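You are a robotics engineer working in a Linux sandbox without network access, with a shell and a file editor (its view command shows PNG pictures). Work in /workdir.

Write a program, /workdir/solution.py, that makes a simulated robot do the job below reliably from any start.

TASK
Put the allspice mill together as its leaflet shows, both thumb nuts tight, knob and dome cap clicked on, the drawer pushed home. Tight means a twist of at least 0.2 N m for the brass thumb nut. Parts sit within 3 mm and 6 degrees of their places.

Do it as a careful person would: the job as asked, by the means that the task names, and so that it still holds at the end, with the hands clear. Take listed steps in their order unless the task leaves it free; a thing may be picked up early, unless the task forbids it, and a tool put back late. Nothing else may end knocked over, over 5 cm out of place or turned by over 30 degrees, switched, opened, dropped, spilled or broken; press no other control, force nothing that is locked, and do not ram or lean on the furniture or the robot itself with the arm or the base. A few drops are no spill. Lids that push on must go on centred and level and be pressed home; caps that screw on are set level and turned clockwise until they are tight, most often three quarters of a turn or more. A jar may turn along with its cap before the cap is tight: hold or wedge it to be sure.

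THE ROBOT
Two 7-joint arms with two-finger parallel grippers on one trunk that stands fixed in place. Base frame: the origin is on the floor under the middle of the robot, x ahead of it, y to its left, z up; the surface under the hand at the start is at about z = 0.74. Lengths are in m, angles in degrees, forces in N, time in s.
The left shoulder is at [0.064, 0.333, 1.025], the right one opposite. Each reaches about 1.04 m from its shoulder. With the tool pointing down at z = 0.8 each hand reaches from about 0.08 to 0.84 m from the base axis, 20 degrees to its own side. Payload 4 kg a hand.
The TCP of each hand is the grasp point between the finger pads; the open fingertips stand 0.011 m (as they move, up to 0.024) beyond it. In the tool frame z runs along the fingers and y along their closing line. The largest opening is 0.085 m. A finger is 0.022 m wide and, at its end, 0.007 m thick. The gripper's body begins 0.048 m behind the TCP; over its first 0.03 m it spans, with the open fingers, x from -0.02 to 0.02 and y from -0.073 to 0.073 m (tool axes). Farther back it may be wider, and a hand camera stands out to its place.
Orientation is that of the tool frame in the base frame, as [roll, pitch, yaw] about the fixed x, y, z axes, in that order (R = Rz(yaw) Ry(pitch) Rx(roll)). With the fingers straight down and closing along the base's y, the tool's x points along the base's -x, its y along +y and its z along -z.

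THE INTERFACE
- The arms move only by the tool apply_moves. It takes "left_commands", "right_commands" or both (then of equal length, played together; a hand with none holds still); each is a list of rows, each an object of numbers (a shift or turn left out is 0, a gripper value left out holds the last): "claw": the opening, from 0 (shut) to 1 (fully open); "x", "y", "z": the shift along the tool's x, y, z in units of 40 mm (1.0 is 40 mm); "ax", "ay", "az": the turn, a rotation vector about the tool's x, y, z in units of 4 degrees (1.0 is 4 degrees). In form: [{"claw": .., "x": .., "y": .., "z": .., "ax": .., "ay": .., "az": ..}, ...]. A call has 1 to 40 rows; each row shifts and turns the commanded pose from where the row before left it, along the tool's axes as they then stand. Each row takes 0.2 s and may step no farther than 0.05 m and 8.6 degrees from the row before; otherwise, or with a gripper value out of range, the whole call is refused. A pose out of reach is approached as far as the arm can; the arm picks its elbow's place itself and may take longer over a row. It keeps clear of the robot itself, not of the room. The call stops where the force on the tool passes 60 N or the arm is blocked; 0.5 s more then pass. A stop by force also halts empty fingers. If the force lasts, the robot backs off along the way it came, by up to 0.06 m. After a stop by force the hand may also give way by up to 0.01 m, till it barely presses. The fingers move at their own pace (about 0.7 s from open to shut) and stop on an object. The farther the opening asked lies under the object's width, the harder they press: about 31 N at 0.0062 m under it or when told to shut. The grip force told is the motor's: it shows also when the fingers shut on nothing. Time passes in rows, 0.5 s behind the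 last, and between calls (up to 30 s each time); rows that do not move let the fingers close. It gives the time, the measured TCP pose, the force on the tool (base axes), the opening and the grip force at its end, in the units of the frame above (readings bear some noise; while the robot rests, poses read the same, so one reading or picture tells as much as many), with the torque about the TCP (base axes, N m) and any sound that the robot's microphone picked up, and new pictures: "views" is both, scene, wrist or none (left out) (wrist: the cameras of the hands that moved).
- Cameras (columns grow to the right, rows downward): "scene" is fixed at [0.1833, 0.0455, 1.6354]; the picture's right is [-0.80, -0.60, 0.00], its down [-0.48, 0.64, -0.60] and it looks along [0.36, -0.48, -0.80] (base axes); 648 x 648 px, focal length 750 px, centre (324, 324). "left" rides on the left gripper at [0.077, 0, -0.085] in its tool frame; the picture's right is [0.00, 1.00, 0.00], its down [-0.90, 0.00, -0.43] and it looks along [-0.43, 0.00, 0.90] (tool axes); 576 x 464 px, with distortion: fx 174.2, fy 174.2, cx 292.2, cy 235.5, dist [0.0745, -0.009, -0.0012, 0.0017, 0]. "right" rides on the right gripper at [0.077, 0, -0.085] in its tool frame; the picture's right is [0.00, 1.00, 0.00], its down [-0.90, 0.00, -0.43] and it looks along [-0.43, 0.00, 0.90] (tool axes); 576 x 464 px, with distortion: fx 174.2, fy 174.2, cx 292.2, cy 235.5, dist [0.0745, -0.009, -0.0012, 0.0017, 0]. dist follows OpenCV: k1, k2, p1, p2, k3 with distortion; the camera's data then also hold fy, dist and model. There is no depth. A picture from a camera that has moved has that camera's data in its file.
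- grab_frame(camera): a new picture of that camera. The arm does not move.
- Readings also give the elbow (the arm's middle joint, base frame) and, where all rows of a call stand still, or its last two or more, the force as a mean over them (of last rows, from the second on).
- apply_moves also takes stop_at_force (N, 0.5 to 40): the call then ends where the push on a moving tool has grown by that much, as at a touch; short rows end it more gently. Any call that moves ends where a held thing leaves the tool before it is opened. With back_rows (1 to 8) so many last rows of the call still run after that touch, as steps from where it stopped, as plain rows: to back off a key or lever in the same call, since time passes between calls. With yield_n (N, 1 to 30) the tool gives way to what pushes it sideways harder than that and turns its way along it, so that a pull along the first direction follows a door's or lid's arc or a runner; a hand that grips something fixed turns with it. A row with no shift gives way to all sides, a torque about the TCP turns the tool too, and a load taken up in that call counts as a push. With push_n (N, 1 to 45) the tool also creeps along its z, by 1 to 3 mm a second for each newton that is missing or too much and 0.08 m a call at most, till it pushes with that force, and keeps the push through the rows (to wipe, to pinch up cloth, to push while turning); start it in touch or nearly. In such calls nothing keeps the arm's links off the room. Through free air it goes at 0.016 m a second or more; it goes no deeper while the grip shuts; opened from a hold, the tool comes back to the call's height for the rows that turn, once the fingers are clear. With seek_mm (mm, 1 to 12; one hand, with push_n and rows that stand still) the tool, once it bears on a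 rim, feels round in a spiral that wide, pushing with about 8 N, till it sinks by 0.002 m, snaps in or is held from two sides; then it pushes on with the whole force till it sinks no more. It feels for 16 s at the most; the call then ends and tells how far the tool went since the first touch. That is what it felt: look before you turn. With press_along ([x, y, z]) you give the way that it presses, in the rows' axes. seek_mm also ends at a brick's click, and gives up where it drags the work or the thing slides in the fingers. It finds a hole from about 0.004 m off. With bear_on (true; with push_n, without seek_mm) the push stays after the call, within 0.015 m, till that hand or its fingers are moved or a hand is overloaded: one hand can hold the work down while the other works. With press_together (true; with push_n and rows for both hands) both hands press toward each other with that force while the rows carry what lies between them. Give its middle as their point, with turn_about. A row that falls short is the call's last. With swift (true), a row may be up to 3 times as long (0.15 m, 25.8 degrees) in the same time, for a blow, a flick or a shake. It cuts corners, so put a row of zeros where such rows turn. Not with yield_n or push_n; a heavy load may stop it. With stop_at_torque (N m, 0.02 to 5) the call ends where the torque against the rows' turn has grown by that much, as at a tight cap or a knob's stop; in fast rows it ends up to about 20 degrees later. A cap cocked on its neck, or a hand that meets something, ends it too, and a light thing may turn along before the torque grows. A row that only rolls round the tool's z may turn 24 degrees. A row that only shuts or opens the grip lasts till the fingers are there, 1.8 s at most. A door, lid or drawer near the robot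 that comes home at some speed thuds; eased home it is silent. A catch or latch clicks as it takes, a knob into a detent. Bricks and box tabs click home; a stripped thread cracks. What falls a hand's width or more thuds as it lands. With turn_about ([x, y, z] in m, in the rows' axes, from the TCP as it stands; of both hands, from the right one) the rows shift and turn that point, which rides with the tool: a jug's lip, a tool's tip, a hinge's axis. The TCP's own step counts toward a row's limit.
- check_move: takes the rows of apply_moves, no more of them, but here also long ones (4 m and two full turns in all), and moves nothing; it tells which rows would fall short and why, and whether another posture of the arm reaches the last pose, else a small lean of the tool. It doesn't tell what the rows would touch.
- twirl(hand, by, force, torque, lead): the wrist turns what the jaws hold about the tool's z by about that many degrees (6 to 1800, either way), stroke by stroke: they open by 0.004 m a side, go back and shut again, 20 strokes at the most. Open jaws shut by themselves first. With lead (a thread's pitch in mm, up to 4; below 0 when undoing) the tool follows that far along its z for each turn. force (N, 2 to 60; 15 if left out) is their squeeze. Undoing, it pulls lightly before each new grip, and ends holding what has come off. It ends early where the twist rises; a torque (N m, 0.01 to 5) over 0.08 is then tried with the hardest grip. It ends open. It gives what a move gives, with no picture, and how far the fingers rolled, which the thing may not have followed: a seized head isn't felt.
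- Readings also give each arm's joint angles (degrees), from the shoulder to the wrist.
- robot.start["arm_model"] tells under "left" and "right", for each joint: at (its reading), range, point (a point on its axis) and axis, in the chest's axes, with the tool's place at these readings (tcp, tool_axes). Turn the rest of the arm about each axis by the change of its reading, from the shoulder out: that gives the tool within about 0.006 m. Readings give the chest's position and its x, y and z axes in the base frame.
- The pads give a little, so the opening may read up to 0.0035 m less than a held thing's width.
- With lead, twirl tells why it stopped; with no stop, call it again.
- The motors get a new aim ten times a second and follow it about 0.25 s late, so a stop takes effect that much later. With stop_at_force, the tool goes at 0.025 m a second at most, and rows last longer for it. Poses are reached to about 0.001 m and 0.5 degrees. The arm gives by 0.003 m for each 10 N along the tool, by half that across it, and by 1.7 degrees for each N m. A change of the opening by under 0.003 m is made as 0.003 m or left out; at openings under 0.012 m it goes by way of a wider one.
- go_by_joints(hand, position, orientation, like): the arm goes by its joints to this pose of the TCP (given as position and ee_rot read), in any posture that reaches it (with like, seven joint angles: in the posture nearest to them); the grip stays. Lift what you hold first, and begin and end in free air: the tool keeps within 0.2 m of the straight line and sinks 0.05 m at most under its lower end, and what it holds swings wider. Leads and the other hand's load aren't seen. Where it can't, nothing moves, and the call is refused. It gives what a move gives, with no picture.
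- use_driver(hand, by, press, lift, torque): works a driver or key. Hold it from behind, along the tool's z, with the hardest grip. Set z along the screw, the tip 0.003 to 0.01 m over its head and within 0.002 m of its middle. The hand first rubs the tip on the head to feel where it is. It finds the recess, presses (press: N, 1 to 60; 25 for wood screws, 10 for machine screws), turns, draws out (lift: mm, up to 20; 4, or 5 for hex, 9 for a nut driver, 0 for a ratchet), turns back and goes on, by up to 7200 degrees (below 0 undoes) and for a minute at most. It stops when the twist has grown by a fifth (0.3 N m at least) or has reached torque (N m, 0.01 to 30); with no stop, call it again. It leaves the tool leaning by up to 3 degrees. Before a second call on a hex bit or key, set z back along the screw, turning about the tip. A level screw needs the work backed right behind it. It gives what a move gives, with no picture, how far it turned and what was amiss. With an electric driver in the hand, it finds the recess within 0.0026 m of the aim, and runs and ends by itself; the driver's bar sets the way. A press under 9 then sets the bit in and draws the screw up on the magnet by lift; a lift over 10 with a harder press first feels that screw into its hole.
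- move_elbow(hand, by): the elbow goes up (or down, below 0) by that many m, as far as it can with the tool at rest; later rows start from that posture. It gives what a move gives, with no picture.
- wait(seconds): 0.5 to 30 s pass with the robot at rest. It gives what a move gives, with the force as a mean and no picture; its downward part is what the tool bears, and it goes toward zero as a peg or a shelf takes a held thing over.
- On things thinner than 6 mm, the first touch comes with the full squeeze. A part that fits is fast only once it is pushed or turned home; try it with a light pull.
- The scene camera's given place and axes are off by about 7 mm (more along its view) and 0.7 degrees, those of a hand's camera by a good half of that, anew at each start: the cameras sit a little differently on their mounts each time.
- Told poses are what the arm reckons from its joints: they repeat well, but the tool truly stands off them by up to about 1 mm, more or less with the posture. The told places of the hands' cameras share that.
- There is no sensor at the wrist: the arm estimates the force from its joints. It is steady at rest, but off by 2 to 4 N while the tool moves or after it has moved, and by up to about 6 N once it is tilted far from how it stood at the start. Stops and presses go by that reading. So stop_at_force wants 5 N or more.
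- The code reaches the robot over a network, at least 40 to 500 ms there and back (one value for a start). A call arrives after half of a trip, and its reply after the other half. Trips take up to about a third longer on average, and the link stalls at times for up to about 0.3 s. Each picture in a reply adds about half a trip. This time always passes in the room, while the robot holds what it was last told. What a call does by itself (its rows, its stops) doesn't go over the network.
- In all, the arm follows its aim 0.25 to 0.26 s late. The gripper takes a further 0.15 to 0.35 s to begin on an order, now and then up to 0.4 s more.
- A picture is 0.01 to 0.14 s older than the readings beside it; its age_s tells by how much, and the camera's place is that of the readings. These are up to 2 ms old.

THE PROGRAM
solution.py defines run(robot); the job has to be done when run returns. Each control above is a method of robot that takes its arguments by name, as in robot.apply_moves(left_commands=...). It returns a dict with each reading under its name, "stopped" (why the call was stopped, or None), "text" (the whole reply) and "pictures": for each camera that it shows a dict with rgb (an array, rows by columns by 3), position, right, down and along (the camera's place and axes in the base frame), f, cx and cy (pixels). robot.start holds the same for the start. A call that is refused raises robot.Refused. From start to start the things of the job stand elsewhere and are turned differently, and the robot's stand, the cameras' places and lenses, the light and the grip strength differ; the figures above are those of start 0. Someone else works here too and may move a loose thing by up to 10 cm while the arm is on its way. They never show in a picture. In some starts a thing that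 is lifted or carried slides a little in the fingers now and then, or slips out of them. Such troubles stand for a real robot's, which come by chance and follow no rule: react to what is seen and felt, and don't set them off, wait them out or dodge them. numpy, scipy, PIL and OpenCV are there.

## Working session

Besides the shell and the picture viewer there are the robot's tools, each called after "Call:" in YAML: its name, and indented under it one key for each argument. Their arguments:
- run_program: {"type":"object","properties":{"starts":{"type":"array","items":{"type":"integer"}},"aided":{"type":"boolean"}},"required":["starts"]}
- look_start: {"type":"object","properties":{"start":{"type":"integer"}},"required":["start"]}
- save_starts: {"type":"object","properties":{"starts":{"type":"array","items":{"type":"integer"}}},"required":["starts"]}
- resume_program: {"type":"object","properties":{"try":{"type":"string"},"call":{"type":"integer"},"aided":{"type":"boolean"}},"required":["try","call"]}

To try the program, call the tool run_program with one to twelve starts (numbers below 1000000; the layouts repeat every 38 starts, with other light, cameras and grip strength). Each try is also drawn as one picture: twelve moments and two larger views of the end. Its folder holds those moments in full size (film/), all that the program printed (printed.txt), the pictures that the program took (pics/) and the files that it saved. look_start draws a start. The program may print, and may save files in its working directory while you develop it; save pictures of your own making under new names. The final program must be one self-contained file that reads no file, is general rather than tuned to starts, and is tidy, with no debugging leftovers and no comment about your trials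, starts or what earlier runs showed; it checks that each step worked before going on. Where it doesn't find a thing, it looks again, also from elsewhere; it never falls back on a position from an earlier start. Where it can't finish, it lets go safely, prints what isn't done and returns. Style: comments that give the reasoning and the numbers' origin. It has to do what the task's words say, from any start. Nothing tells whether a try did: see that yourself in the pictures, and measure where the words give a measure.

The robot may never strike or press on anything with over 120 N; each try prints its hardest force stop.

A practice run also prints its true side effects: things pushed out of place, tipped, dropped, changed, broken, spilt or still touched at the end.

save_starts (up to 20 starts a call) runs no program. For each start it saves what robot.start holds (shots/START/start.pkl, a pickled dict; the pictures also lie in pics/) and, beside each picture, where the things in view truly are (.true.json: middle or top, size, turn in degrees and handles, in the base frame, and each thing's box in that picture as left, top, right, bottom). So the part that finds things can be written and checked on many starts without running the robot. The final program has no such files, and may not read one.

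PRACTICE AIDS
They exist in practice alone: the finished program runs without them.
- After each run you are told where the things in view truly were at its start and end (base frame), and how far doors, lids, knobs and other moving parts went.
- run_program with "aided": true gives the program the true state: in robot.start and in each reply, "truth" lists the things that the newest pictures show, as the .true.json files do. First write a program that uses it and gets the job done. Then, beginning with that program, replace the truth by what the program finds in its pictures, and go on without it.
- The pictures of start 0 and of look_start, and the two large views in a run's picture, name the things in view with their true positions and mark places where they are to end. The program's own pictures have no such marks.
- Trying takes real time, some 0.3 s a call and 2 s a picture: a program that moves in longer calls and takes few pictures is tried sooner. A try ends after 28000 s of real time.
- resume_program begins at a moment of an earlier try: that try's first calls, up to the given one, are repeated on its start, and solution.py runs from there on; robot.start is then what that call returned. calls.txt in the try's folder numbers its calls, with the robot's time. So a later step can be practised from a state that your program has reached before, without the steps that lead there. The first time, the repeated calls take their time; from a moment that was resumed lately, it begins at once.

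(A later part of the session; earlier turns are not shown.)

```bash
cd /workdir && cat src/k_job.py src/z_run.py
```

```text
# ---------------------------------------------------------------------------
# The job
# ---------------------------------------------------------------------------

# The leaflet's steps. place: of the part's foot in the box's frame; period: the turn after which it fits again;
# rims: how far before its place it has to pass a rim, a pin or a stud; slack: how near it must get by a gentle push;
# on: the part that shows where it has to go; way: in which it goes in; sight: how far before the first rim the hand
# stops to look, so that the camera sees past the held part.
Step = collections.namedtuple('Step', 'name place period rims slack on way sight', defaults=(1.5, None, (0, 0, -1), 25))
STEPS = (
    Step('burr', (0, 0, 68), 180, (7,)),
    Step('spindle', (0, 0, 57), 15, (31, 11)),
    Step('hopper', (0, 0, 68), 15, (107, 7), 3),
    Step('bridge', (0, 0, 114), 180, (61, 19), 2),
    Step('nut', (POST, 0, 128), 15, (5,), 3),
    Step('nut', (-POST, 0, 128), 15, (5,), 3),
    Step('bush', (0, 0, 114), 15, (61, 8), 2, 'bridge'),
    Step('ring', (0, 0, 134), 15, (41,), 2, 'bush'),
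    Step('crank', (0, 0, 149.7), 360, (25,), 2, 'ring'),
    Step('knob', (PIN, 0, 154.5), 15, (14,), 5, 'crank'),  # before the cap, which pressing the knob would lever off
    Step('cap', (0, 0, 164), 15, (11,), 5, 'crank'),
    Step('drawer', (0, -78, 12.7), 360, (45, 34), 5, None, (0, 1, 0), 3),  # as far as the fingers can take it
)
PLACES = {step.name: np.array(step.place) for step in STEPS}
THREAD = 6  # a nut drops onto its stud this far above the bridge; the pitch is 1 mm, so it takes as many turns
TIGHT = 0.35  # N m: the 0.2 asked for, the 0.1 by which the arm's sense of torque wavers, and a margin
SAG = 5  # degrees by which the crank hangs on its square until the cap holds it level
SQUARE = Grip(5.8, 94)  # on the spindle's square, just above the ring
DRAWER_HOME = flat(0, -31, 12)
DRAWER_KNOB = flat(0, -43.3, 22)  # the middle of its ball, of 9 mm radius, in the drawer's frame


def box_room(poses, points):
    """How near the box's square base comes to the points in any of these poses."""
    return min(np.abs(apply(inv(T), points)[:, :2]).max(axis=1).min(initial=np.inf) for T in poses) - 70


def dragged(B, handle, shift):
    """The box's poses as it is dragged by a point on its x axis. It trails, its friction acting 66 mm from its middle."""
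    way, steps = [B], int(norm(shift) / 10) + 1
    for _ in range(steps):
        turn = np.degrees(shift / steps @ way[-1][:2, 1] * handle / (handle ** 2 + 66 ** 2))
        way.append(moved(way[-1] @ flat(handle, yaw=turn) @ flat(-handle), (*shift / steps, 0)))
    return way


class Job(Handling):
    def __init__(self, robot):
        super().__init__(Hand(robot))
        self.mill_rims = np.vstack([Part('box', flat()).points] + [Part(s.name, flat(*s.place)).points for s in STEPS[:-1]])

    def seats(self, step):
        return [self.box.T @ flat(*step.place, yaw) for yaw in range(0, 360, step.period)]

    def seat_cost(self, step, tool, points, B=None):
        """The cost of setting a part into its place with the tool at this pose."""
        B, width = self.box.T if B is None else B, GRIPS[step.name].width + GAP
        start = moved(tool, -(step.rims[0] + step.sight) * B[:3, :3] @ step.way)
        if step.name == 'drawer':
            return sum(self.hand.strain(T, 40) + crowding(T, width, points) for T in (start, tool))
        return max(self.hand.strain(start), self.hand.strain(tool)) + crowding(tool, width, points)

    # --- The box's place

    def workable(self, B, margin=0):
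        """Whether the upright hand reaches all over a box that stands at B, with room in front for the drawer."""
        tops = [(0, 0, 245), (POST, 0, 215), (-POST, 0, 215), (PIN, 0, 215)]  # the tool's highest working places
        if min(self.hand.spare(tool_pose(place, 0)) for place in apply(B, tops)) < margin:
            return False
        x, y, _ = apply(inv(B), self.clutter).T
        if np.any((np.abs(x) < 42 + margin) & (-185 - margin < y) & (y < -70)):
            return False
        step, points = STEPS[-1], np.vstack([self.clutter, apply(B, self.mill_rims)])
        tools = (B @ flat(*step.place) @ grip_pose(GRIPS['drawer'], yaw, tilt) for tilt in (0, -20, -30) for yaw in (90, 270))
        return any(self.seat_cost(step, tool, points, B) < 2 - margin / 10 for tool in tools)

    def box_way(self, handle):
        """The easiest drag that brings the box to a workable place, and the loose parts that are in its way."""
        B, room = self.box.T, 15 if handle else 5  # dragged by a post, it turns by a less sure amount
        light = [p for p in self.loose if p.T[2, 3] < self.table + 2]
        fixed, best = self.obstacles(self.box, *light), (np.inf, [], [])
        fixed = fixed[norm(fixed[:, :2] - B[:2, 3]) < 400]
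        for shift in sorted(grid((250, 10), (250, 10)), key=norm):
            if norm(shift) > best[0]:
                break
            way = dragged(B, handle, shift)
            if box_room(way, fixed) > min(room, box_room([B], fixed) - 3) and self.workable(way[-1], 10):
                crowd = [p for p in light if box_room(way, p.points) < room or box_room(way[-1:], p.points) < room + 7]
                best = min(best, (norm(shift) + 40 * len(crowd), way, crowd), key=lambda b: b[0])
        return best[1:]

    def set_aside(self, part, way):
        """Move a loose part to an open place off the box's way."""
        swept = np.vstack([apply(B, np.insert(grid((80, 16), (80, 16)), 2, 0, axis=1)) for B in way])
        T = flat(*self.open_places(part, swept)[0], self.table, yaw_of(part.T))
        self.take(part, [T], self.hand.strain)
        part.home = T
        self.put_back()

    def shift_box(self):
        """Drag the box to where it can be worked on: by its collar, or by a post if the collar is out of reach."""
        hand, box = self.hand, self.box
        for _ in range(3):
            if self.workable(box.T):
                return
            handle, box.grip = 0, GRIPS['box']
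            if hand.spare(tool_pose(apply(box.T, (0, 0, 90 + HOVER)), 0)) < 0:
                handle = min(around(POST), key=lambda x: norm(apply(box.T, (x, 0, 0)) - hand.shoulder))
                box.grip = Grip(11.5, 90, at=(handle, 0))
            way, crowd = self.box_way(handle)
            if not way:
                return
            for part in crowd:
                self.set_aside(part, way)
            shift = apply(way[-1], (handle, 0, 0)) - apply(way[0], (handle, 0, 0))
            self.take(box, [moved(way[0], shift)], lambda tool: hand.strain(tool, HOVER) + crowding(tool, 60, self.clutter))
            self.held, gripped = None, hand.T
            if apart(box.T, way[0]) < 5:
                hand.go(moved(gripped, shift), 5, stop_at_force=30)  # it slides at about 11 N
                box.T = dragged(box.T, handle, (hand.T - gripped)[:2, 3])[-1]
            self.let_go(box.grip.width)
            views = self.look_round(apply(box.T, (0, 0, 185)), 10)
            box.T, merit = fit_upright(best_outlines(views, box.shape, box.T), box.T, 25, 20)
            if merit < LOOKS['box'].least:
                raise Astray("the box isn't where it was dragged to")

    # --- Looking at the mill

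    def fitted(self, name):
        """The part of this name that was set in last."""
        return next(p for p in reversed(self.placed) if p.name == name)

    def outlines(self, part, views):
        """A part's outlines on the mill, less what the other parts hide."""
        others = [(p.shape, p.T) for p in (self.box, *self.placed) if p is not part]
        return [Outline(view, part.shape, part.T, others + ([(self.held.shape, view.tool @ self.hold)] if self.held else []))
                for view in views]

    def measure_box(self, view):
        """Measure the box anew from the posture in which the arm is about to work, so that the arm's errors cancel."""
        B, merit = fit_upright(self.outlines(self.box, [view]), self.box.T, 5, 2)
        if merit > 0.45:
            self.shift_mill(B)
        return merit

    def measure_part(self, part, views):
        """Measure a part on the mill, as all have some play. One picture can't tell a height from a shift; several can."""
        depth = 4 * (len(views) > 1)
        if part.name == 'crank':
            T, merit = fit(self.outlines(part, views), part.T, (1, 1, 0.3, 0.3, 0.3 + depth, 4), (2, 2, 0, 0, depth, 8))
        else:
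            T, merit = fit(self.outlines(part, views), part.T, (3, 3, depth, 0, 0, 0), (2, 2, 2 * depth, 0, 0, 0))
        if merit > 0.3:
            part.T = T
        return merit

    def check(self, part):
        """See that a part is on the mill where it belongs; if in doubt, from three more sides."""
        view = self.hand.view()
        self.measure_box(view)
        if part.name == 'nut':  # a nut may shift the bridge, which the bush has to meet
            self.measure_part(self.fitted('bridge'), [view])
        place = part.T
        if self.measure_part(part, [view]) < 0.3 or apart(place, part.T) > 3:
            part.T = place
            if self.measure_part(part, self.look_round(place[:3, 3] + (part.shape.height + 75) * UP, 20)) < 0.2:
                self.miss(part)

    def miss(self, part):
        self.placed.remove(part)
        self.loose.append(part)
        part.lost = True
        raise Trouble(f"the {part.name} didn't stay in its place")

    def seat_offset(self, step):
        """How far the pin or hole that a part has to meet stands off its place."""
        if step.on is None:
            return np.zeros(3)
        part = self.fitted(step.on)
        point = (PIN, 0, 14) if step.name == 'knob' else (0, 0, 7)
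        return (apply(part.T, point) - apply(self.box.T, PLACES[step.on] + point)) * (1, 1, step.name == 'knob')

    # --- Setting a part in

    def aim(self, step):
        """Bring the held part before its place, and measure both there. Gives the place."""
        hand, points = self.hand, self.obstacles(self.held)
        for _ in range(3):
            tools = [T @ inv(self.hold) for T in self.seats(step)]
            index = np.argmin([self.seat_cost(step, T, points) + abs(hand.yaw_at(T) - hand.yaw) / 900 for T in tools])
            before = moved(tools[index], -(step.rims[0] + step.sight) * self.box.T[:3, :3] @ step.way)
            sides = []
            if step.name == 'knob':  # its pin's place depends on the crank's sag
                axis, side = flat(*(before @ self.hold)[:3, 3]), np.sign(hand.middle_yaw(before) - hand.yaw_at(before))
                sides = [self.look_from(axis @ flat(yaw=side * turn) @ inv(axis) @ before) for turn in (110, 55)]
            self.travel(before)
            view = hand.view()
            self.measure_hold(view)
            if self.measure_box(view) < 0.25 and step.name != 'drawer':
                raise Astray("the box isn't where it was")
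            if step.on == 'crank':
                self.measure_part(self.fitted('crank'), [*sides, view])
                self.measure_part(self.fitted('crank'), [view])
            seat = moved(self.seats(step)[index], self.seat_offset(step))
            change = inv(tools[index]) @ seat @ inv(self.hold)
            if norm(change[:3, 3]) < 15 and norm(turn_of(change)) < 5:
                break
        return seat

    def set_in(self, step):
        hand = self.hand
        for seek in (3, 4, 5):
            seat, way = self.aim(step), self.box.T[:3, :3] @ step.way
            if step.name == 'knob':  # the crank yields by 1 mm a newton, so a miss shows as a push rather than a stop
                idle = hand.force[2]
                inside = self.sink(seat, step.rims, step.slack, 0) and hand.force[2] - idle < 8
            else:
                inside = self.sink(seat, step.rims, step.slack, seek, way) or self.turn_in(step, seat)
            if inside:
                return seat
            hand.go(moved(hand.T, -((hand.T @ self.hold - seat)[:3, 3] @ way + step.rims[0] + 3) * way), 10)
        raise Trouble(f"the {step.name} doesn't go into its place")

    def turn_in(self, step, seat):
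        """Turn a keyed part to and fro under a light push, so that it drops into its slots or onto its square."""
        hand, sweep = self.hand, dict(burr=12, crank=24).get(step.name)
        if not sweep or (hand.T @ self.hold - seat)[2, 3] > 16:
            return False
        for turn in (*[sweep / 4] * 4, *[-sweep / 4] * 8):
            axis = flat(*(hand.T @ self.hold)[:3, 3])
            poses = [axis @ flat(yaw=turn * k / 4) @ inv(axis) @ hand.T for k in (1, 2, 3, 4)]
            hand.follow(poses, push_n=5, press_along=(-hand.T[2, :3]).tolist())
            self.check_hold()
            if (hand.T @ self.hold - seat)[2, 3] < 4:
                break
        height = (hand.T @ self.hold - seat)[2, 3]
        hand.follow(between(hand.T, moved(seat @ inv(self.hold), (height + (height > 4)) * UP), turn_step=3))
        return height < 4 and self.sink(seat, (0,), step.slack)

    def snap(self, part, forces):
        """Push the knob or the cap down its pin until it clicks."""
        hand = self.hand
        for force in forces:
            if not part.clicked:
                hand.heard = ''
                hand.go(moved(hand.T, -10 * UP), 1.5, stop_at_force=force)
                part.clicked = 'snap' in hand.heard

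    def place(self, step):
        hand = self.hand
        if self.lacks(step.name) and not any(p.name == step.name and p.lost for p in self.loose):
            self.loose.append(Part(step.name, flat()))
            self.loose[-1].lost = True
        part = min((p for p in self.loose if p.name == step.name), key=lambda p: (not p.lost, apart(p.T, self.seats(step)[0])))
        points = self.obstacles(part)
        self.take(part, self.seats(step), lambda tool: self.seat_cost(step, tool, points))
        hand.heard = ''
        part.T = self.set_in(step)
        self.loose.remove(part)
        self.placed.append(part)
        self.held, part.clicked = None, 'snap' in hand.heard
        if step.name == 'bridge':  # the crank's weight will lean the spindle to +x, so use up the play the other way
            hand.go(moved(part.T @ inv(self.hold), -1.2 * self.box.T[:3, 0]))
        if step.name in ('knob', 'cap'):
            self.snap(part, (15, 22))
            # Pressing has shoved the crank and the spindle aside: draw them back.
            off = (part.T - hand.T @ self.hold)[:3, 3]
            hand.go(moved(hand.T, (*off[:2], 3 if step.name == 'knob' else 1)), 1.5, stop_at_force=15)
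        self.let_go(part.width, 50 if step.name == 'drawer' else max(step.rims[0], 40))
        if step.name == 'crank':
            part.T = part.T @ pose(turn=(0, SAG, 0))
        if step.name != 'drawer' and not part.clicked:
            self.check(part)

    # --- Making the parts fast

    def upright_tool(self, T, grip, turns, width):
        """Go to just above a grip on a thing that stands at T on the mill, at the best of these turns, and take a picture."""
        hand, points = self.hand, self.clutter
        tool = min((T @ grip_pose(grip, turn, 0) for turn in turns),
                   key=lambda P: hand.strain(P, 40) + crowding(P, width, points) + abs(hand.yaw_at(P) - hand.yaw) / 300)
        on_box = inv(self.box.T) @ tool
        self.travel(moved(tool, 40 * UP), width)
        view = hand.view()
        if self.measure_box(view) < 0.25:
            raise Astray("the box isn't where it was")
        return self.box.T @ on_box, view

    def reach_down(self, tool):
        if not self.lower(tool) and (self.hand.T - tool)[2, 3] > 2:
            self.rise(40)
            raise Trouble('the fingers met something on the mill')

    def screw_down(self, step):
        """Turn a nut in strokes of 270 degrees, until the twist has ended three strokes in a row.

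        A weak grip slips round the nut before the twist ends a stroke, at about 0.012 N m for each newton of it;
        so the strokes also end one and a half turns after the thread's six."""
        hand, nut = self.hand, self.placed[-1]
        seat, opening = flat(*step.place) @ flat(z=-THREAD), nut.width + 8
        tool, _ = self.upright_tool(self.box.T @ seat, nut.grip, range(0, 360, 15), opening)
        self.reach_down(tool)
        middle, stops = hand.middle_yaw(tool), 0
        while stops < 3 and nut.turned < 360 * (THREAD + 1.5):
            if hand.yaw < middle - 60:
                hand.roll(middle + 135)
            hand.go(tool_pose(tool[:3, 3], hand.yaw))
            hand.grip(nut.width - 10)
            start, gripped = hand.yaw, abs(hand.width - nut.width) < 3
            if gripped:
                hand.roll(middle - 135, stop_at_torque=TIGHT)
                nut.turned += start - hand.yaw
                stops = stops + 1 if hand.stopped else 0
            hand.grip(opening)
            if not gripped:
                break
        self.rise(40, look=True)
        views = [hand.view()]
        views.append(self.look_from(tool_pose(hand.T[:3, 3], hand.yaw + 100 * np.sign(middle - hand.yaw))))
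        self.measure_box(views[-1])
        nut.T = self.box.T @ seat
        merit, gap = self.measure_part(nut, views), (inv(self.box.T @ seat) @ nut.T)[2, 3]
        self.measure_part(self.fitted('bridge'), views[-1:])
        if merit < 0.2 or gap > 2:
            nut.turned = 360 * (THREAD - gap - 1)
            raise Trouble("a thumb nut isn't down on the bridge")

    def square_spindle(self, step):
        """Turn the spindle's square to the box's axes, for the crank.

        It is too small and too shiny to be seen, but the pads can feel it: flat between them it is 5.8 mm wide,
        across its corners 8.2 mm. They also draw it flat from a little askew."""
        hand, opening = self.hand, 18
        T = moved(self.box.T @ flat(*PLACES['spindle']), self.seat_offset(step))
        tool, _ = self.upright_tool(T, SQUARE, range(0, 360, 90), opening)
        self.reach_down(tool)
        square = hand.yaw_at(tool)
        side = np.sign(hand.middle_yaw(tool) - square)
        for turn in (0, 30, 60, 15, 45, 75):
            hand.roll(square + side * turn)
            hand.grip(0)
            if flat_on := hand.width < SQUARE.width + 0.9:
                hand.roll(square)
            hand.grip(opening)
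            if flat_on:
                break
        self.rise(40)
        if not flat_on:
            raise Trouble("the spindle's square couldn't be felt")

    def press_on(self):
        """If the knob or the cap slid in the grip before it clicked, press on its top with the shut fingertips."""
        part = self.placed[-1]
        if not part.clicked:
            tool, _ = self.upright_tool(part.T, Grip(0, part.shape.height + 8), range(0, 360, 15), 0)
            self.lower(moved(tool, -8 * UP))
            self.snap(part, (15, 22, 30))
            self.rise(50)
        if not part.clicked:
            raise Trouble(f"the {part.name} doesn't click on")

    def point_crank(self):
        """See that the crank points along the box's x; the fingers swing it there by shutting on its knob."""
        hand, crank, knob, beyond = self.hand, self.fitted('crank'), self.fitted('knob'), 0.0
        crank.T = flat(*crank.T[:3, 3], yaw_of(crank.T))
        for tried in range(4):
            knob.T = crank.T @ flat(PIN, 0, 4.8)
            tool, view = self.upright_tool(self.box.T @ flat(*PLACES['knob']), knob.grip, (0, 180), knob.width + 30)
            self.measure_part(crank, [view])
            off = apply(inv(self.box.T) @ crank.T, (PIN, 0, 0))[1]
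            if abs(off) < 1.5 + tried / 3:
                return
            beyond -= off * (tried > 0)  # it springs back by its play
            self.reach_down(moved(tool, np.clip(beyond, -8, 8) * self.box.T[:3, 1]))
            hand.grip(knob.width - 2)
            self.let_go(knob.width + 10, 40)
        raise Trouble("the crank doesn't stay pointing to the right")

    def push_home(self):
        """Push the drawer's knob with the side of the shut fingers, until the drawer goes no farther."""
        hand, drawer, inward = self.hand, self.placed[-1], self.box.T[:3, 1]
        points, knob = self.obstacles(drawer), self.box.T @ DRAWER_HOME @ DRAWER_KNOB
        # The fingers are 22 mm wide, and meet the ball 9 mm above their tips.
        tools = [knob @ tool_pose((0, 0, 0), yaw, tilt) @ pose((-side * 20, 0, 9 - fingertip(0)))
                 for tilt in GRIPS['drawer'].tilts for yaw, side in ((90, -1), (270, 1))]
        tool = min(tools, key=lambda T: abs(tool_angles(T)[1]) / 20 + abs(hand.yaw_at(T) - hand.yaw) / 180
                   + sum(hand.strain(P, 45) + crowding(P, 0, points) for P in (T, moved(T, -58 * inward))))
        behind, on_box = moved(tool, -58 * inward), inv(self.box.T) @ tool
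        self.travel(moved(behind, 45 * UP), 0, look=False)
        if self.lower(behind):
            self.lower(moved(tool, -3 * inward), 8, inward)  # the box itself slides at 11 N
            hand.go(moved(tool, 8 * inward), 1.5, stop_at_force=8)
        pushed = hand.T
        hand.go(moved(hand.T, -25 * inward))
        self.rise(70, look=True)
        self.measure_box(hand.view())
        short = (self.box.T @ on_box - pushed)[:3, 3] @ inward
        drawer.T = moved(self.box.T @ DRAWER_HOME, -short * inward)
        if short < -5:  # the fingers met nothing
            self.miss(drawer)
        if short > 2.5:
            raise Trouble("the drawer isn't home")

    # --- The order of things

    def attempt(self, action, *arguments):
        """Try something several times, each time with an empty hand, and after a new survey if things have gone astray."""
        astray = False
        for tried in range(10):
            try:
                if self.held:
                    self.put_back()
                if (astray or tried == 6) and action != self.survey:
                    self.survey()
                return action(*arguments)
            except Trouble as trouble:
                astray = isinstance(trouble, Astray)
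                if tried == 9:
                    raise

    def prepare(self):
        """Take the left hand out of the way, find the parts, and make room to work."""
        left = read_pose(self.hand.robot.start, 'left')
        self.hand.robot.apply_moves(left_commands=rows_through(left, between(left, tool_pose((350, 300, 1120), 0))))
        self.attempt(self.survey)
        if any(map(self.lacks, LOOKS)):
            self.attempt(self.survey)
        self.attempt(self.shift_box)

    def do_step(self, number):
        step = STEPS[number]
        if len(self.placed) == number:
            if step.name == 'crank':
                self.square_spindle(step)
            self.place(step)
        if step.name == 'nut':
            self.screw_down(step)
        if step.name in ('knob', 'cap'):
            self.press_on()
        if step.name == 'cap':
            self.point_crank()
        if step.name == 'drawer':
            self.push_home()

    def assemble(self):
        for number in range(len(self.placed), len(STEPS)):
            self.attempt(self.do_step, number)

    def withdraw(self):
        """Set down what is still held, and take the hand up and away from the mill."""
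        hand = self.hand
        if self.held:
            try:
                self.put_back()
            except Trouble:
                pass
        if self.held:  # as low as it goes, right where it is
            hand.go(moved(hand.T, (self.table - hand.T[2, 3]) * UP), 4, stop_at_force=6)
            self.let_go(self.held.width)
        place = (400, hand.shoulder[1], self.table + LOOKOUT + 80)
        self.travel(tool_pose(place, np.clip(hand.yaw, 90, 270)), OPEN, look=False)


def run(robot):
    job = Job(robot)
    try:
        job.prepare()
        job.assemble()
        print('The mill is put together.')
    except Trouble as trouble:
        left = ', '.join(step.name for step in STEPS[len(job.placed):]) or 'none'
        print(f'The mill is not finished: {trouble}. Parts that are not set in: {left}.')
    try:
        job.withdraw()
    except Trouble as trouble:
        print(f"The hand couldn't be taken away: {trouble}.")
```

```bash
cd /workdir && cat tmp/dbg.py && cat tools/lt.py && cat tmp/mock.py
```

```text
# ---- debugging aids, not part of the final program
import pickle, traceback, time as _time
np.set_printoptions(precision=2, suppress=True, linewidth=200)
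_N={'walnut mill box':'box','ring burr':'burr','burr spindle':'spindle','copper hopper':'hopper','iron bridge':'bridge','brass bush':'bush','red grind ring':'ring','steel crank':'crank','catch drawer':'drawer','brass thumb nut':'nut','black dome cap':'cap','walnut crank knob':'knob'}
_LOG=open('log.txt','w'); _SHOTS=[]; _J=[None]; _TRUTH={}; _LIMIT=[1300]
class TimeUp(Exception): pass
def P(*a):
    h=_J[0].hand
    print(f"{h.reply['clock']:.0f}", *a, file=_LOG, flush=True)
def V6(T): return np.r_[T[:3,3],turn_of(T)]
class Spy:
    def __init__(s,r): s.r=r; s.start=r.start; s.Refused=r.Refused; s.n=0
    def __getattr__(s,k):
        f=getattr(s.r,k)
        def g(**kw):
            rep=f(**kw); s.n+=1
            nuts=[t for t in rep.get('truth') or [] if t['name']=='brass thumb nut']
            _TRUTH.update({t['name']:t for t in rep.get('truth') or [] if t['name']!='brass thumb nut'})
            if len(nuts)==2: _TRUTH['nut0'],_TRUTH['nut1']=nuts
            if len(nuts)==1: _TRUTH[min(('nut0','nut1'),key=lambda q:norm(np.subtract(_TRUTH[q]['centre'],nuts[0]['centre'])) if q in _TRUTH else 0.02)]=nuts[0]
            if (rep.get('clock') or 0)>_LIMIT[0]: raise TimeUp()
            o={a:b for a,b in kw.items() if 'commands' not in a and a!='press_along'}
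            rows=kw.get('right_commands') or []
            t=rep.get('text','')
            extra=' | '.join(l for l in t.split('\n') if not l.startswith(('left_','right_','clock','chest','truth')) and l.strip() and 'pics/' not in l and 'joints allow' not in l)[:400].replace('the force on the tool changed by as much as was asked; the commanded pose now lies on the rows\' line, as far along as the tool got','FORCE').replace(' (right hand)','')
            print(f"    #{s.n} {rep.get('clock')} {k} n={len(rows)} {'claw=%.0f'%(rows[0]['claw']*85) if rows and 'claw' in rows[0] else ''} {o} ->", np.array(rep.get('right_position',[0]))*1000, rep.get('right_ee_rot'), 'F',rep.get('right_mean force',rep.get('right_ft_force')),'T',rep.get('right_wrist_torque'),'w',rep.get('right_width'),rep.get('right_grasp_force'),'J',np.round(rep.get('right_joint angles',[0])).astype(int),extra, file=_LOG, flush=True)
            if k=='twirl': print(rep['clock'],'twirl',rep.get('fingers rolled'),rep.get('strokes'),rep.get('stopped'),rep['right_position'][2],file=_LOG)
            if 'heard' in t: print(rep['clock'],[l for l in t.split('\n') if 'heard' in l],file=_LOG)
            return rep
        return g
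def shot(tag,view,items):
    uvs=[]
    for shape,T,hid,held in items:
        o=Outline(view,shape,T,hid,held)
        if len(o.points): uvs.append(o.draw(T)[0])
    if not uvs: return
    size=300; a=uvs[0]; lo=a.min(0)-14; hi=a.max(0)+14; c=(lo+hi)/2; S=size/(hi-lo).max()
    M=np.array([[S,0,size/2-c[0]*S],[0,S,size/2-c[1]*S]])
    im=cv2.warpAffine(view.rgb[...,::-1].copy(),M,(size,size),flags=cv2.INTER_CUBIC); im=(255*(im/255.)**0.7).astype(np.uint8)
    for uv,col in zip(uvs,((0,255,0),(255,0,255),(255,255,0))):
        for p in uv@M[:,:2].T+M[:,2]:
            if abs(p).max()<5000: cv2.circle(im,(int(round(p[0]*4)),int(round(p[1]*4))),3,col,-1,cv2.LINE_AA,2)
    cv2.putText(im,tag,(3,14),0,0.45,(255,255,255),1,cv2.LINE_AA)
    cv2.imwrite(f'z{len(_SHOTS):03d}_{tag.split()[0]}_{tag.split()[1]}.jpg',im,[1,92]); _SHOTS.append(tag)
def pack(view): return {k:(cv2.imencode('.png',v)[1] if k=='rgb' else v) for k,v in view.__dict__.items() if k not in('field','free')}
def unpack(d):
    v=View.__new__(View); v.__dict__.update(d); v.rgb=cv2.imdecode(v.rgb,1); return v
def keep(tag,j,view,**more):
    d=dict(tag=tag,clock=j.hand.reply['clock'],view=[pack(v) for v in view] if isinstance(view,list) else pack(view),parts=[(p.name,p.T,p in j.placed,p is j.held) for p in j.parts],hold=j.hold,truth=list(_TRUTH.values()),table=j.table,stand=j.stand,**more)
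    pickle.dump(d,open('views.pkl','ab'))
def wrapm(cls,name):
    def deco(f):
        orig=getattr(cls,name); setattr(cls,name,lambda s,*a,**k:f(orig,s,*a,**k))
    return deco
def true_of(j,part):
    c=[t for t in _TRUTH.values() if _N.get(t['name'])==part.name]
    if not c: return ''
    t=min(c,key=lambda t:norm(np.array(t['centre'][:2])*1000-part.T[:2,3]))
    return f"truth {np.array(t['centre'])*1000} foot {t['foot_top_z'][0]*1000:.0f} yaw {t['yaw']} tilt {t['tilt']}"
def true_hold(j):
    part=j.held; c=[t for t in j.hand.reply.get('truth') or [] if _N.get(t['name'])==part.name]
    if not c: return ''
    T=j.hand.T@j.first_hold; mid=apply(T,(35.5*(part.name=='crank'),0,dict(spindle=58.8,crank=9.4,drawer=20).get(part.name,part.shape.height/2)))
    t=min(c,key=lambda t:norm(np.array(t['centre'])*1000-mid)); d=(np.array(t['centre'])*1000-mid)@j.hand.T[:3,:3]
    return f"TRUE {d.round(1)} tilt {t['tilt']} (thought {lean_of(T):.0f})"+(' SLID' if norm(d)>2.2 or abs(t['tilt']-lean_of(T))>2 else '')
@wrapm(Bench,'survey')
def _(o,j):
    o(j); P('mount',V6(inv(TOLD_MOUNT)@j.hand.mount),'table %.1f'%j.table,'bias',np.median(j.hand.biases,axis=0),'cpu %.0f'%_time.process_time())
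    P(len(j.parts),' '.join(f'{p.name} {p.T[0,3]:.0f},{p.T[1,3]:.0f},{yaw_of(p.T):.0f};' for p in j.parts))
    if j.surveys==1: dump(j,'bench.pkl'); pickle.dump([pack(v) for v in j.first_views],open('first.pkl','wb'))
def dump(j,fn): pickle.dump(dict(parts=[(p.name,p.T) for p in j.parts],clutter=j.clutter,table=j.table,mount=j.hand.mount,start={k:v for k,v in j.hand.robot.start.items() if k!='pictures'}),open(fn,'wb'))
def state(j):
    d={k:v for k,v in j.__dict__.items() if k not in('hand','first_views')}; ps=lambda p:p and {k:v for k,v in vars(p).items() if k not in('shape','grip','rims')}
    d.update(laid_out=[ps(p) for p in j.laid_out],box=ps(j.box),placed=[ps(p) for p in j.placed],loose=[ps(p) for p in j.loose],held=None,n=j.hand.robot.n,mount=j.hand.mount,biases=j.hand.biases[-9:])
    pickle.dump(d,open(f'state{j.hand.robot.n}.pkl','wb')); P('STATE at call',j.hand.robot.n,'placed',len(j.placed))
@wrapm(Job,'do_step')
def _(o,j,*a):
    state(j); return o(j,*a)
@wrapm(Bench,'spot')
def _(o,j,part,view):
    keep('spot',j,view,name=part.name); T=part.T; r=o(j,part,view)
    m=recognise([view],part.name,part.T,1)[0]
    P('spot',part.name,r,'merit %.2f'%m,'moved',(part.T-T)[:2,3],'%.1f'%yaw_of(inv(T)@part.T),'tool yaw %.0f tilt %.0f'%(j.hand.yaw,j.hand.tilt),'' if r else true_of(j,part))
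    shot(f'spot {part.name} {m:.2f}',view,[(part.shape,part.T,(),False)]); return r
@wrapm(Handling,'fit_hold')
def _(o,j,views):
    view=views[-1]; keep('hold',j,view,name=j.held.name,first=j.first_hold); k,s,g=o(j,views); pads=flat(z=fingertip(j.hand.width)-5)
    f=lambda H:V6(inv(pads)@H@inv(j.first_hold)@pads)[[0,2,4]].round(1)
    P('hold',j.held.name,len(views),'kept',f(k),'slid',f(s),'gain %.2f'%g,'w %.1f'%j.hand.width,'yaw %.0f tilt %.0f'%(j.hand.yaw,j.hand.tilt),true_hold(j))
    hid=[(Shape(*gripper_blocks(j.held.width)),view.tool)]
    shot(f'hold {j.held.name} {g:.2f}',view,[(j.held.shape,view.tool@H,hid,True) for H in ((k,s) if g>0.03 else (k,))]); return k,s,g
@wrapm(Job,'measure_box')
def _(o,j,view):
    B=j.box.T; m=o(j,view); P('box q %.2f'%m,(j.box.T-B)[:2,3],'%.2f'%yaw_of(inv(B)@j.box.T)); return m
@wrapm(Job,'measure_part')
def _(o,j,part,views):
    keep('check',j,list(views),name=part.name); m=o(j,part,views); P('part',part.name,len(views),'q %.2f'%m,V6(inv(j.box.T)@part.T).round(1),true_of(j,part),'box yaw %.1f'%yaw_of(j.box.T))
    view=views[-1]; hid=[(p.shape,p.T) for p in (j.box,*j.placed) if p is not part]+([(j.held.shape,view.tool@j.hold)] if j.held else [])
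    shot(f'part {part.name} {m:.2f}',view,[(part.shape,part.T,hid,False)]); return m
@wrapm(Handling,'sink')
def _(o,j,seat,*a,**k):
    n=j.hand.robot.n; r=o(j,seat,*a,**k); P('sink',j.held.name,r,'calls',j.hand.robot.n-n,'off (box frame)',((j.hand.T@j.hold-seat)[:3,3]@j.box.T[:3,:3]).round(1),'F',j.hand.force); return r
def lie(part,T): return f"mid {apply(T,part.shape.middle).round(1)} lean {lean_of(T):.0f} axis {np.degrees(np.arctan2(T[1,2],T[0,2])):.0f} yaw {yaw_of(T):.0f}"
_VIEWS=[]
@wrapm(Bench,'look_round')
def _(o,j,*a):
    _VIEWS[:]=o(j,*a); return list(_VIEWS)
@wrapm(Bench,'sweep')
def _(o,j,*a):
    v=o(j,*a)
    if j.surveys: keep('sweep',j,list(v),lost=[p.name for p in j.loose if p.lost])
    return v
_locate=locate
def locate(views,name,place,floors,reach):
    t=_time.process_time(); m,T=_locate(views,name,place,floors,reach); _LAST[:]=m,T
    P('  locate',name,len(views),np.round(place),np.round(floors),'merit %.2f'%m,lie(Part(name,T),T),'cpu %.1f'%(_time.process_time()-t)); return m,T
_LAST=[]
@wrapm(Bench,'examine')
def _(o,j,part,T):
    r=o(j,part,T); keep('examine',j,list(_VIEWS),name=part.name,guess=T); P('examine',part.name,r,'rest',part.rest,true_of(j,Part(part.name,_LAST[1])))
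    for v in _VIEWS[::2]: shot(f'exam {part.name} {_LAST[0]:.2f}',v,[(part.shape,_LAST[1],(),False)])
    return r
@wrapm(Bench,'search')
def _(o,j,part):
    try: o(j,part)
    finally: P('searched',part.name,not part.lost,true_of(j,part))
@wrapm(Handling,'plan_turn')
def _(o,j,part,*a,**k):
    t=_time.process_time(); r=o(j,part,*a,**k)
    P('plan',part.name,k,'cost %.1f'%r[0],*([] if r[1] is None else ['pick',r[2][:3,3].round(),np.round(tool_angles(r[2])),'put',r[3][:3,3].round(),np.round(tool_angles(r[3]))]),'cpu %.1f'%(_time.process_time()-t)); return r
@wrapm(Job,'square_spindle')
def _(o,j,*a):
    P('square before',true_of(j,j.fitted('spindle')),'box yaw %.1f'%yaw_of(j.box.T))
    try: o(j,*a)
    finally: j.hand.robot.grab_frame(camera='right'); P('square after',true_of(j,j.fitted('spindle')))
@wrapm(Job,'screw_down')
def _(o,j,*a):
    j.hand.robot.grab_frame(camera='right'); P('nut before',true_of(j,j.placed[-1]))
    try: o(j,*a)
    finally: P('nut after',true_of(j,j.placed[-1]),'turned %.0f'%j.placed[-1].turned)
@wrapm(Job,'box_way')
def _(o,j,hd):
    t=_time.process_time(); w,c=o(j,hd); P('box way',hd,w and ((w[-1]-j.box.T)[:2,3],yaw_of(inv(j.box.T)@w[-1])),[p.name for p in c],'cpu %.1f'%(_time.process_time()-t)); return w,c
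_ti=Trouble.__init__
def _t(s,m): P('TROUBLE',m); _ti(s,m)
Trouble.__init__=_t
def resumed(robot,folder,n):
    """A Job in the state that an earlier try had at call n."""
    b=pickle.load(open(f'/workdir/runs/{folder}/bench.pkl','rb')); spy=Spy(robot); spy.start={**b['start'],**robot.start}; spy.n=n
    j=_J[0]=Job(spy); d=pickle.load(open(f'/workdir/runs/{folder}/state{n}.pkl','rb'))
    def mk(t): p=Part(t['name'],t['T']); vars(p).update(t); return p
    j.hand.mount,j.hand.biases=d.pop('mount'),d.pop('biases'); d.pop('mill_rims'); d.pop('n'); j.__dict__.update(d)
    j.box=mk(j.box); j.laid_out=[mk(t) for t in j.laid_out]; j.placed=[mk(t) for t in j.placed]; j.loose=[mk(t) for t in j.loose]; pickle.dump(b,open('bench.pkl','wb'))
    first=pickle.load(open(f'/workdir/runs/{folder}/first.pkl','rb')); pickle.dump(first,open('first.pkl','wb')); j.first_views=[unpack(v) for v in first]
    return j
def guarded(f):
    try: f()
    except Exception: traceback.print_exc(file=_LOG); print(traceback.format_exc()[-200:])
def full(j):
    j.prepare(); j.assemble(); P('DONE'); print('DONE',j.hand.reply['clock']); j.withdraw()
def drop(j,part,step,rng):
    """Carry the part toward its seat and open the fingers somewhere on the way."""
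    send=Hand.send
    def dropping(h,rows,width=None,**k):
        Hand.send=send; T=h.T; ok=[]
        for i,r in enumerate(rows):
            T=T@pose([r[a]*40 for a in 'xyz'],[r['a'+a]*4 for a in 'xyz'])
            if i and apart(T,j.box.T)>135: ok.append(i)
        i=int(rng.choice(ok)) if ok else 1
        rows=rows[:i+3]; rows[max(i-2,0)]['claw']=min((part.width+14)/85,1); send(h,rows); P('DROP',part.name,'from',(h.T@j.hold)[:3,3]); h.grip(0); return False
    Hand.send=dropping
    try: j.aim(step)
    except Trouble: pass
def drops(j,names,rng):
    j.prepare()
    for name in names:
        number=[s.name for s in STEPS].index(name); step=STEPS[number]; t0=j.hand.reply['clock']
        try:
            if name=='spindle' and not j.placed: j.attempt(j.do_step,0)
            part=next(p for p in j.loose if p.name==name); points=j.obstacles(part)
            def get(): j.take(part,j.seats(step),lambda tool:j.seat_cost(step,tool,points))
            def tries(f):
                for k in range(4):
                    try:
                        if j.held: j.put_back()
                        return f()
                    except Trouble as e:
                        if k==3 or isinstance(e,Astray): raise
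            tries(get); drop(j,part,step,rng)
            if name=='spindle': tries(lambda:j.place(step))
            else: tries(get); j.put_back()
            P('RECOVERED',name,'%.0f s'%(j.hand.reply['clock']-t0)); print('ok',name,end='; ')
        except Trouble as e: P('FAILED',name,e); print('FAILED',name,end='; '); j.held=None; j.hand.grip(OPEN)
        except TimeUp: raise
        except Exception: traceback.print_exc(file=_LOG); print('BUG',name,end='; '); j.held=None; j.hand.grip(OPEN)
def start_of(robot):
    import os,re,glob
    m=re.search(r'start(\d+)',os.getcwd())
    if m: return int(m[1])
    for f in glob.glob('/workdir/shots/*/key.txt'):
        if open(f).read()==str(robot.start['right_position']): return int(f.split('/')[-2])
DROPS={7:'spindle nut crank cap drawer',2:'spindle nut crank cap drawer',3:'burr bush ring knob nut',4:'spindle hopper bridge knob bush',5:'crank drawer nut burr cap',6:'ring bridge hopper crank spindle'}
def run(robot):
    j=_J[0]=Job(Spy(robot)); s=start_of(robot); P('start',s)
    if s==8: globals()['TIGHT']=3.0
    guarded(lambda:drops(j,DROPS[s].split(),np.random.default_rng(s)) if s in DROPS else full(j))
    P('end cpu %.0f'%_time.process_time()); _LOG.close()
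# lt.py folder t0 t1 [flags: j=joints, t=torque, n=no calls]: compact log between two clock times
import sys,re
f,t0,t1=sys.argv[1],float(sys.argv[2]),float(sys.argv[3]); fl=sys.argv[4] if len(sys.argv)>4 else ''
for l in open(f'/workdir/runs/{f}/log.txt'):
    m=re.match(r'\s*(#\d+ )?(\d+\.?\d*) ',l)
    if not m or not t0<=float(m[2])<=t1 or (m[1] and 'n' in fl) or "['heard" in l or 'STATE' in l: continue
    l=re.sub(r'\s+',' ',l.strip()).replace('apply_moves ','').replace("'",'').replace(', ',',').replace('[ ','[').replace('{views: wrist}','').replace('{}','').replace('stop_at_force: ','sf').replace('; the commanded pose is now the measured one','')
    if 'j' not in fl: l=re.sub(r' J \[.*?\]','',l)
    if 't' not in fl: l=re.sub(r' T \[.*?\]','',l)
    print(re.sub(r' +',' ',l)[:260])
import sys,os,pickle; sys.path.insert(0,'/workdir'); os.makedirs('/tmp/mock',exist_ok=True); os.chdir('/tmp/mock')
import solution as S, numpy as np
from solution import *
L=pickle.load(open('/workdir/runs/013_start8/log.pkl','rb'))
class R:
    class Refused(Exception): pass
    def __init__(s):
        s.start=pickle.load(open('/workdir/shots/8/start.pkl','rb')); s.T=read_pose(s.start,'right'); s.w=85; s.t=0; s.j7=-150
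    def rep(s):
        return dict({'right_joint angles':[0]*6+[s.j7]},clock=s.t,right_position=s.T[:3,3]/1000,right_ee_rot=Rotation.from_matrix(s.T[:3,:3]).as_euler('xyz',degrees=True),right_ft_force=[0,0,0],right_wrist_torque=[0,0,0],right_width=s.w/1000,stopped=None,text='heard: snap',truth=L[int(s.t)%len(L)][1].get('truth'))
    def apply_moves(s,right_commands=(),**k):
        assert len(right_commands)<=40
        for r in right_commands:
            sh=np.array([r.get(a,0) for a in 'xyz'])*40; tu=np.array([r.get('a'+a,0) for a in 'xyz'])*4
            assert norm(sh)<=50 and (norm(tu)<=8.6 or norm(tu[:2])+norm(sh)<1e-6 and norm(tu)<=24),(sh,tu)
            s.T=s.T@pose(sh,tu); s.t+=.2; s.j7-=tu[2]
            if 'claw' in r: w=r['claw']*85; s.w=(w+9 if w else 6) if w<s.w-10 and w<60 and len(right_commands)==1 else w
        s.t+=.8
        return s.rep()
    def grab_frame(s,**k): return {}
n=[0]
def view(h):
    i=n[0]; n[0]+=1
    r=L[[0,1,2,3,4,5,6,7,9,10,11,12,13,14,15,16,17,18,19][i]][1] if i<19 else min(L,key=lambda l:apart(read_pose(l[1],'right'),h.T))[1]
    v=View(r['pictures']['right'],85,h.mount); h.biases.append(np.zeros(3))
    if i>=19: v.tool=h.T
    return v
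Hand.view=view
Bench.spot=lambda *a:True
Bench.check_hold=lambda *a:None
_h=Job.measure_hold
def mh(j,v): H=j.hold; _h(j,v); j.hold=H
Job.measure_hold=mh
_b=Job.measure_box
def mb(j,v): B=j.box.T; _b(j,v); j.shift_mill(B); return 1
Job.measure_box=mb
_p=Job.measure_part
def mp(j,p,v): T=p.T; _p(j,p,v); p.T=T; return 1
Job.measure_part=mp
S._LIMIT[0]=int(sys.argv[1])
if sys.argv[2:]: S.DROPS[8]=sys.argv[2]
S.fit_upright0=S.fit_upright
S.fit_upright=lambda o,T,r,t=0:(T,1) if r==25 else S.fit_upright0(o,T,r,t)
S.run(R())
import resource; print('maxrss MB',resource.getrusage(resource.RUSAGE_SELF).ru_maxrss/1024)
```

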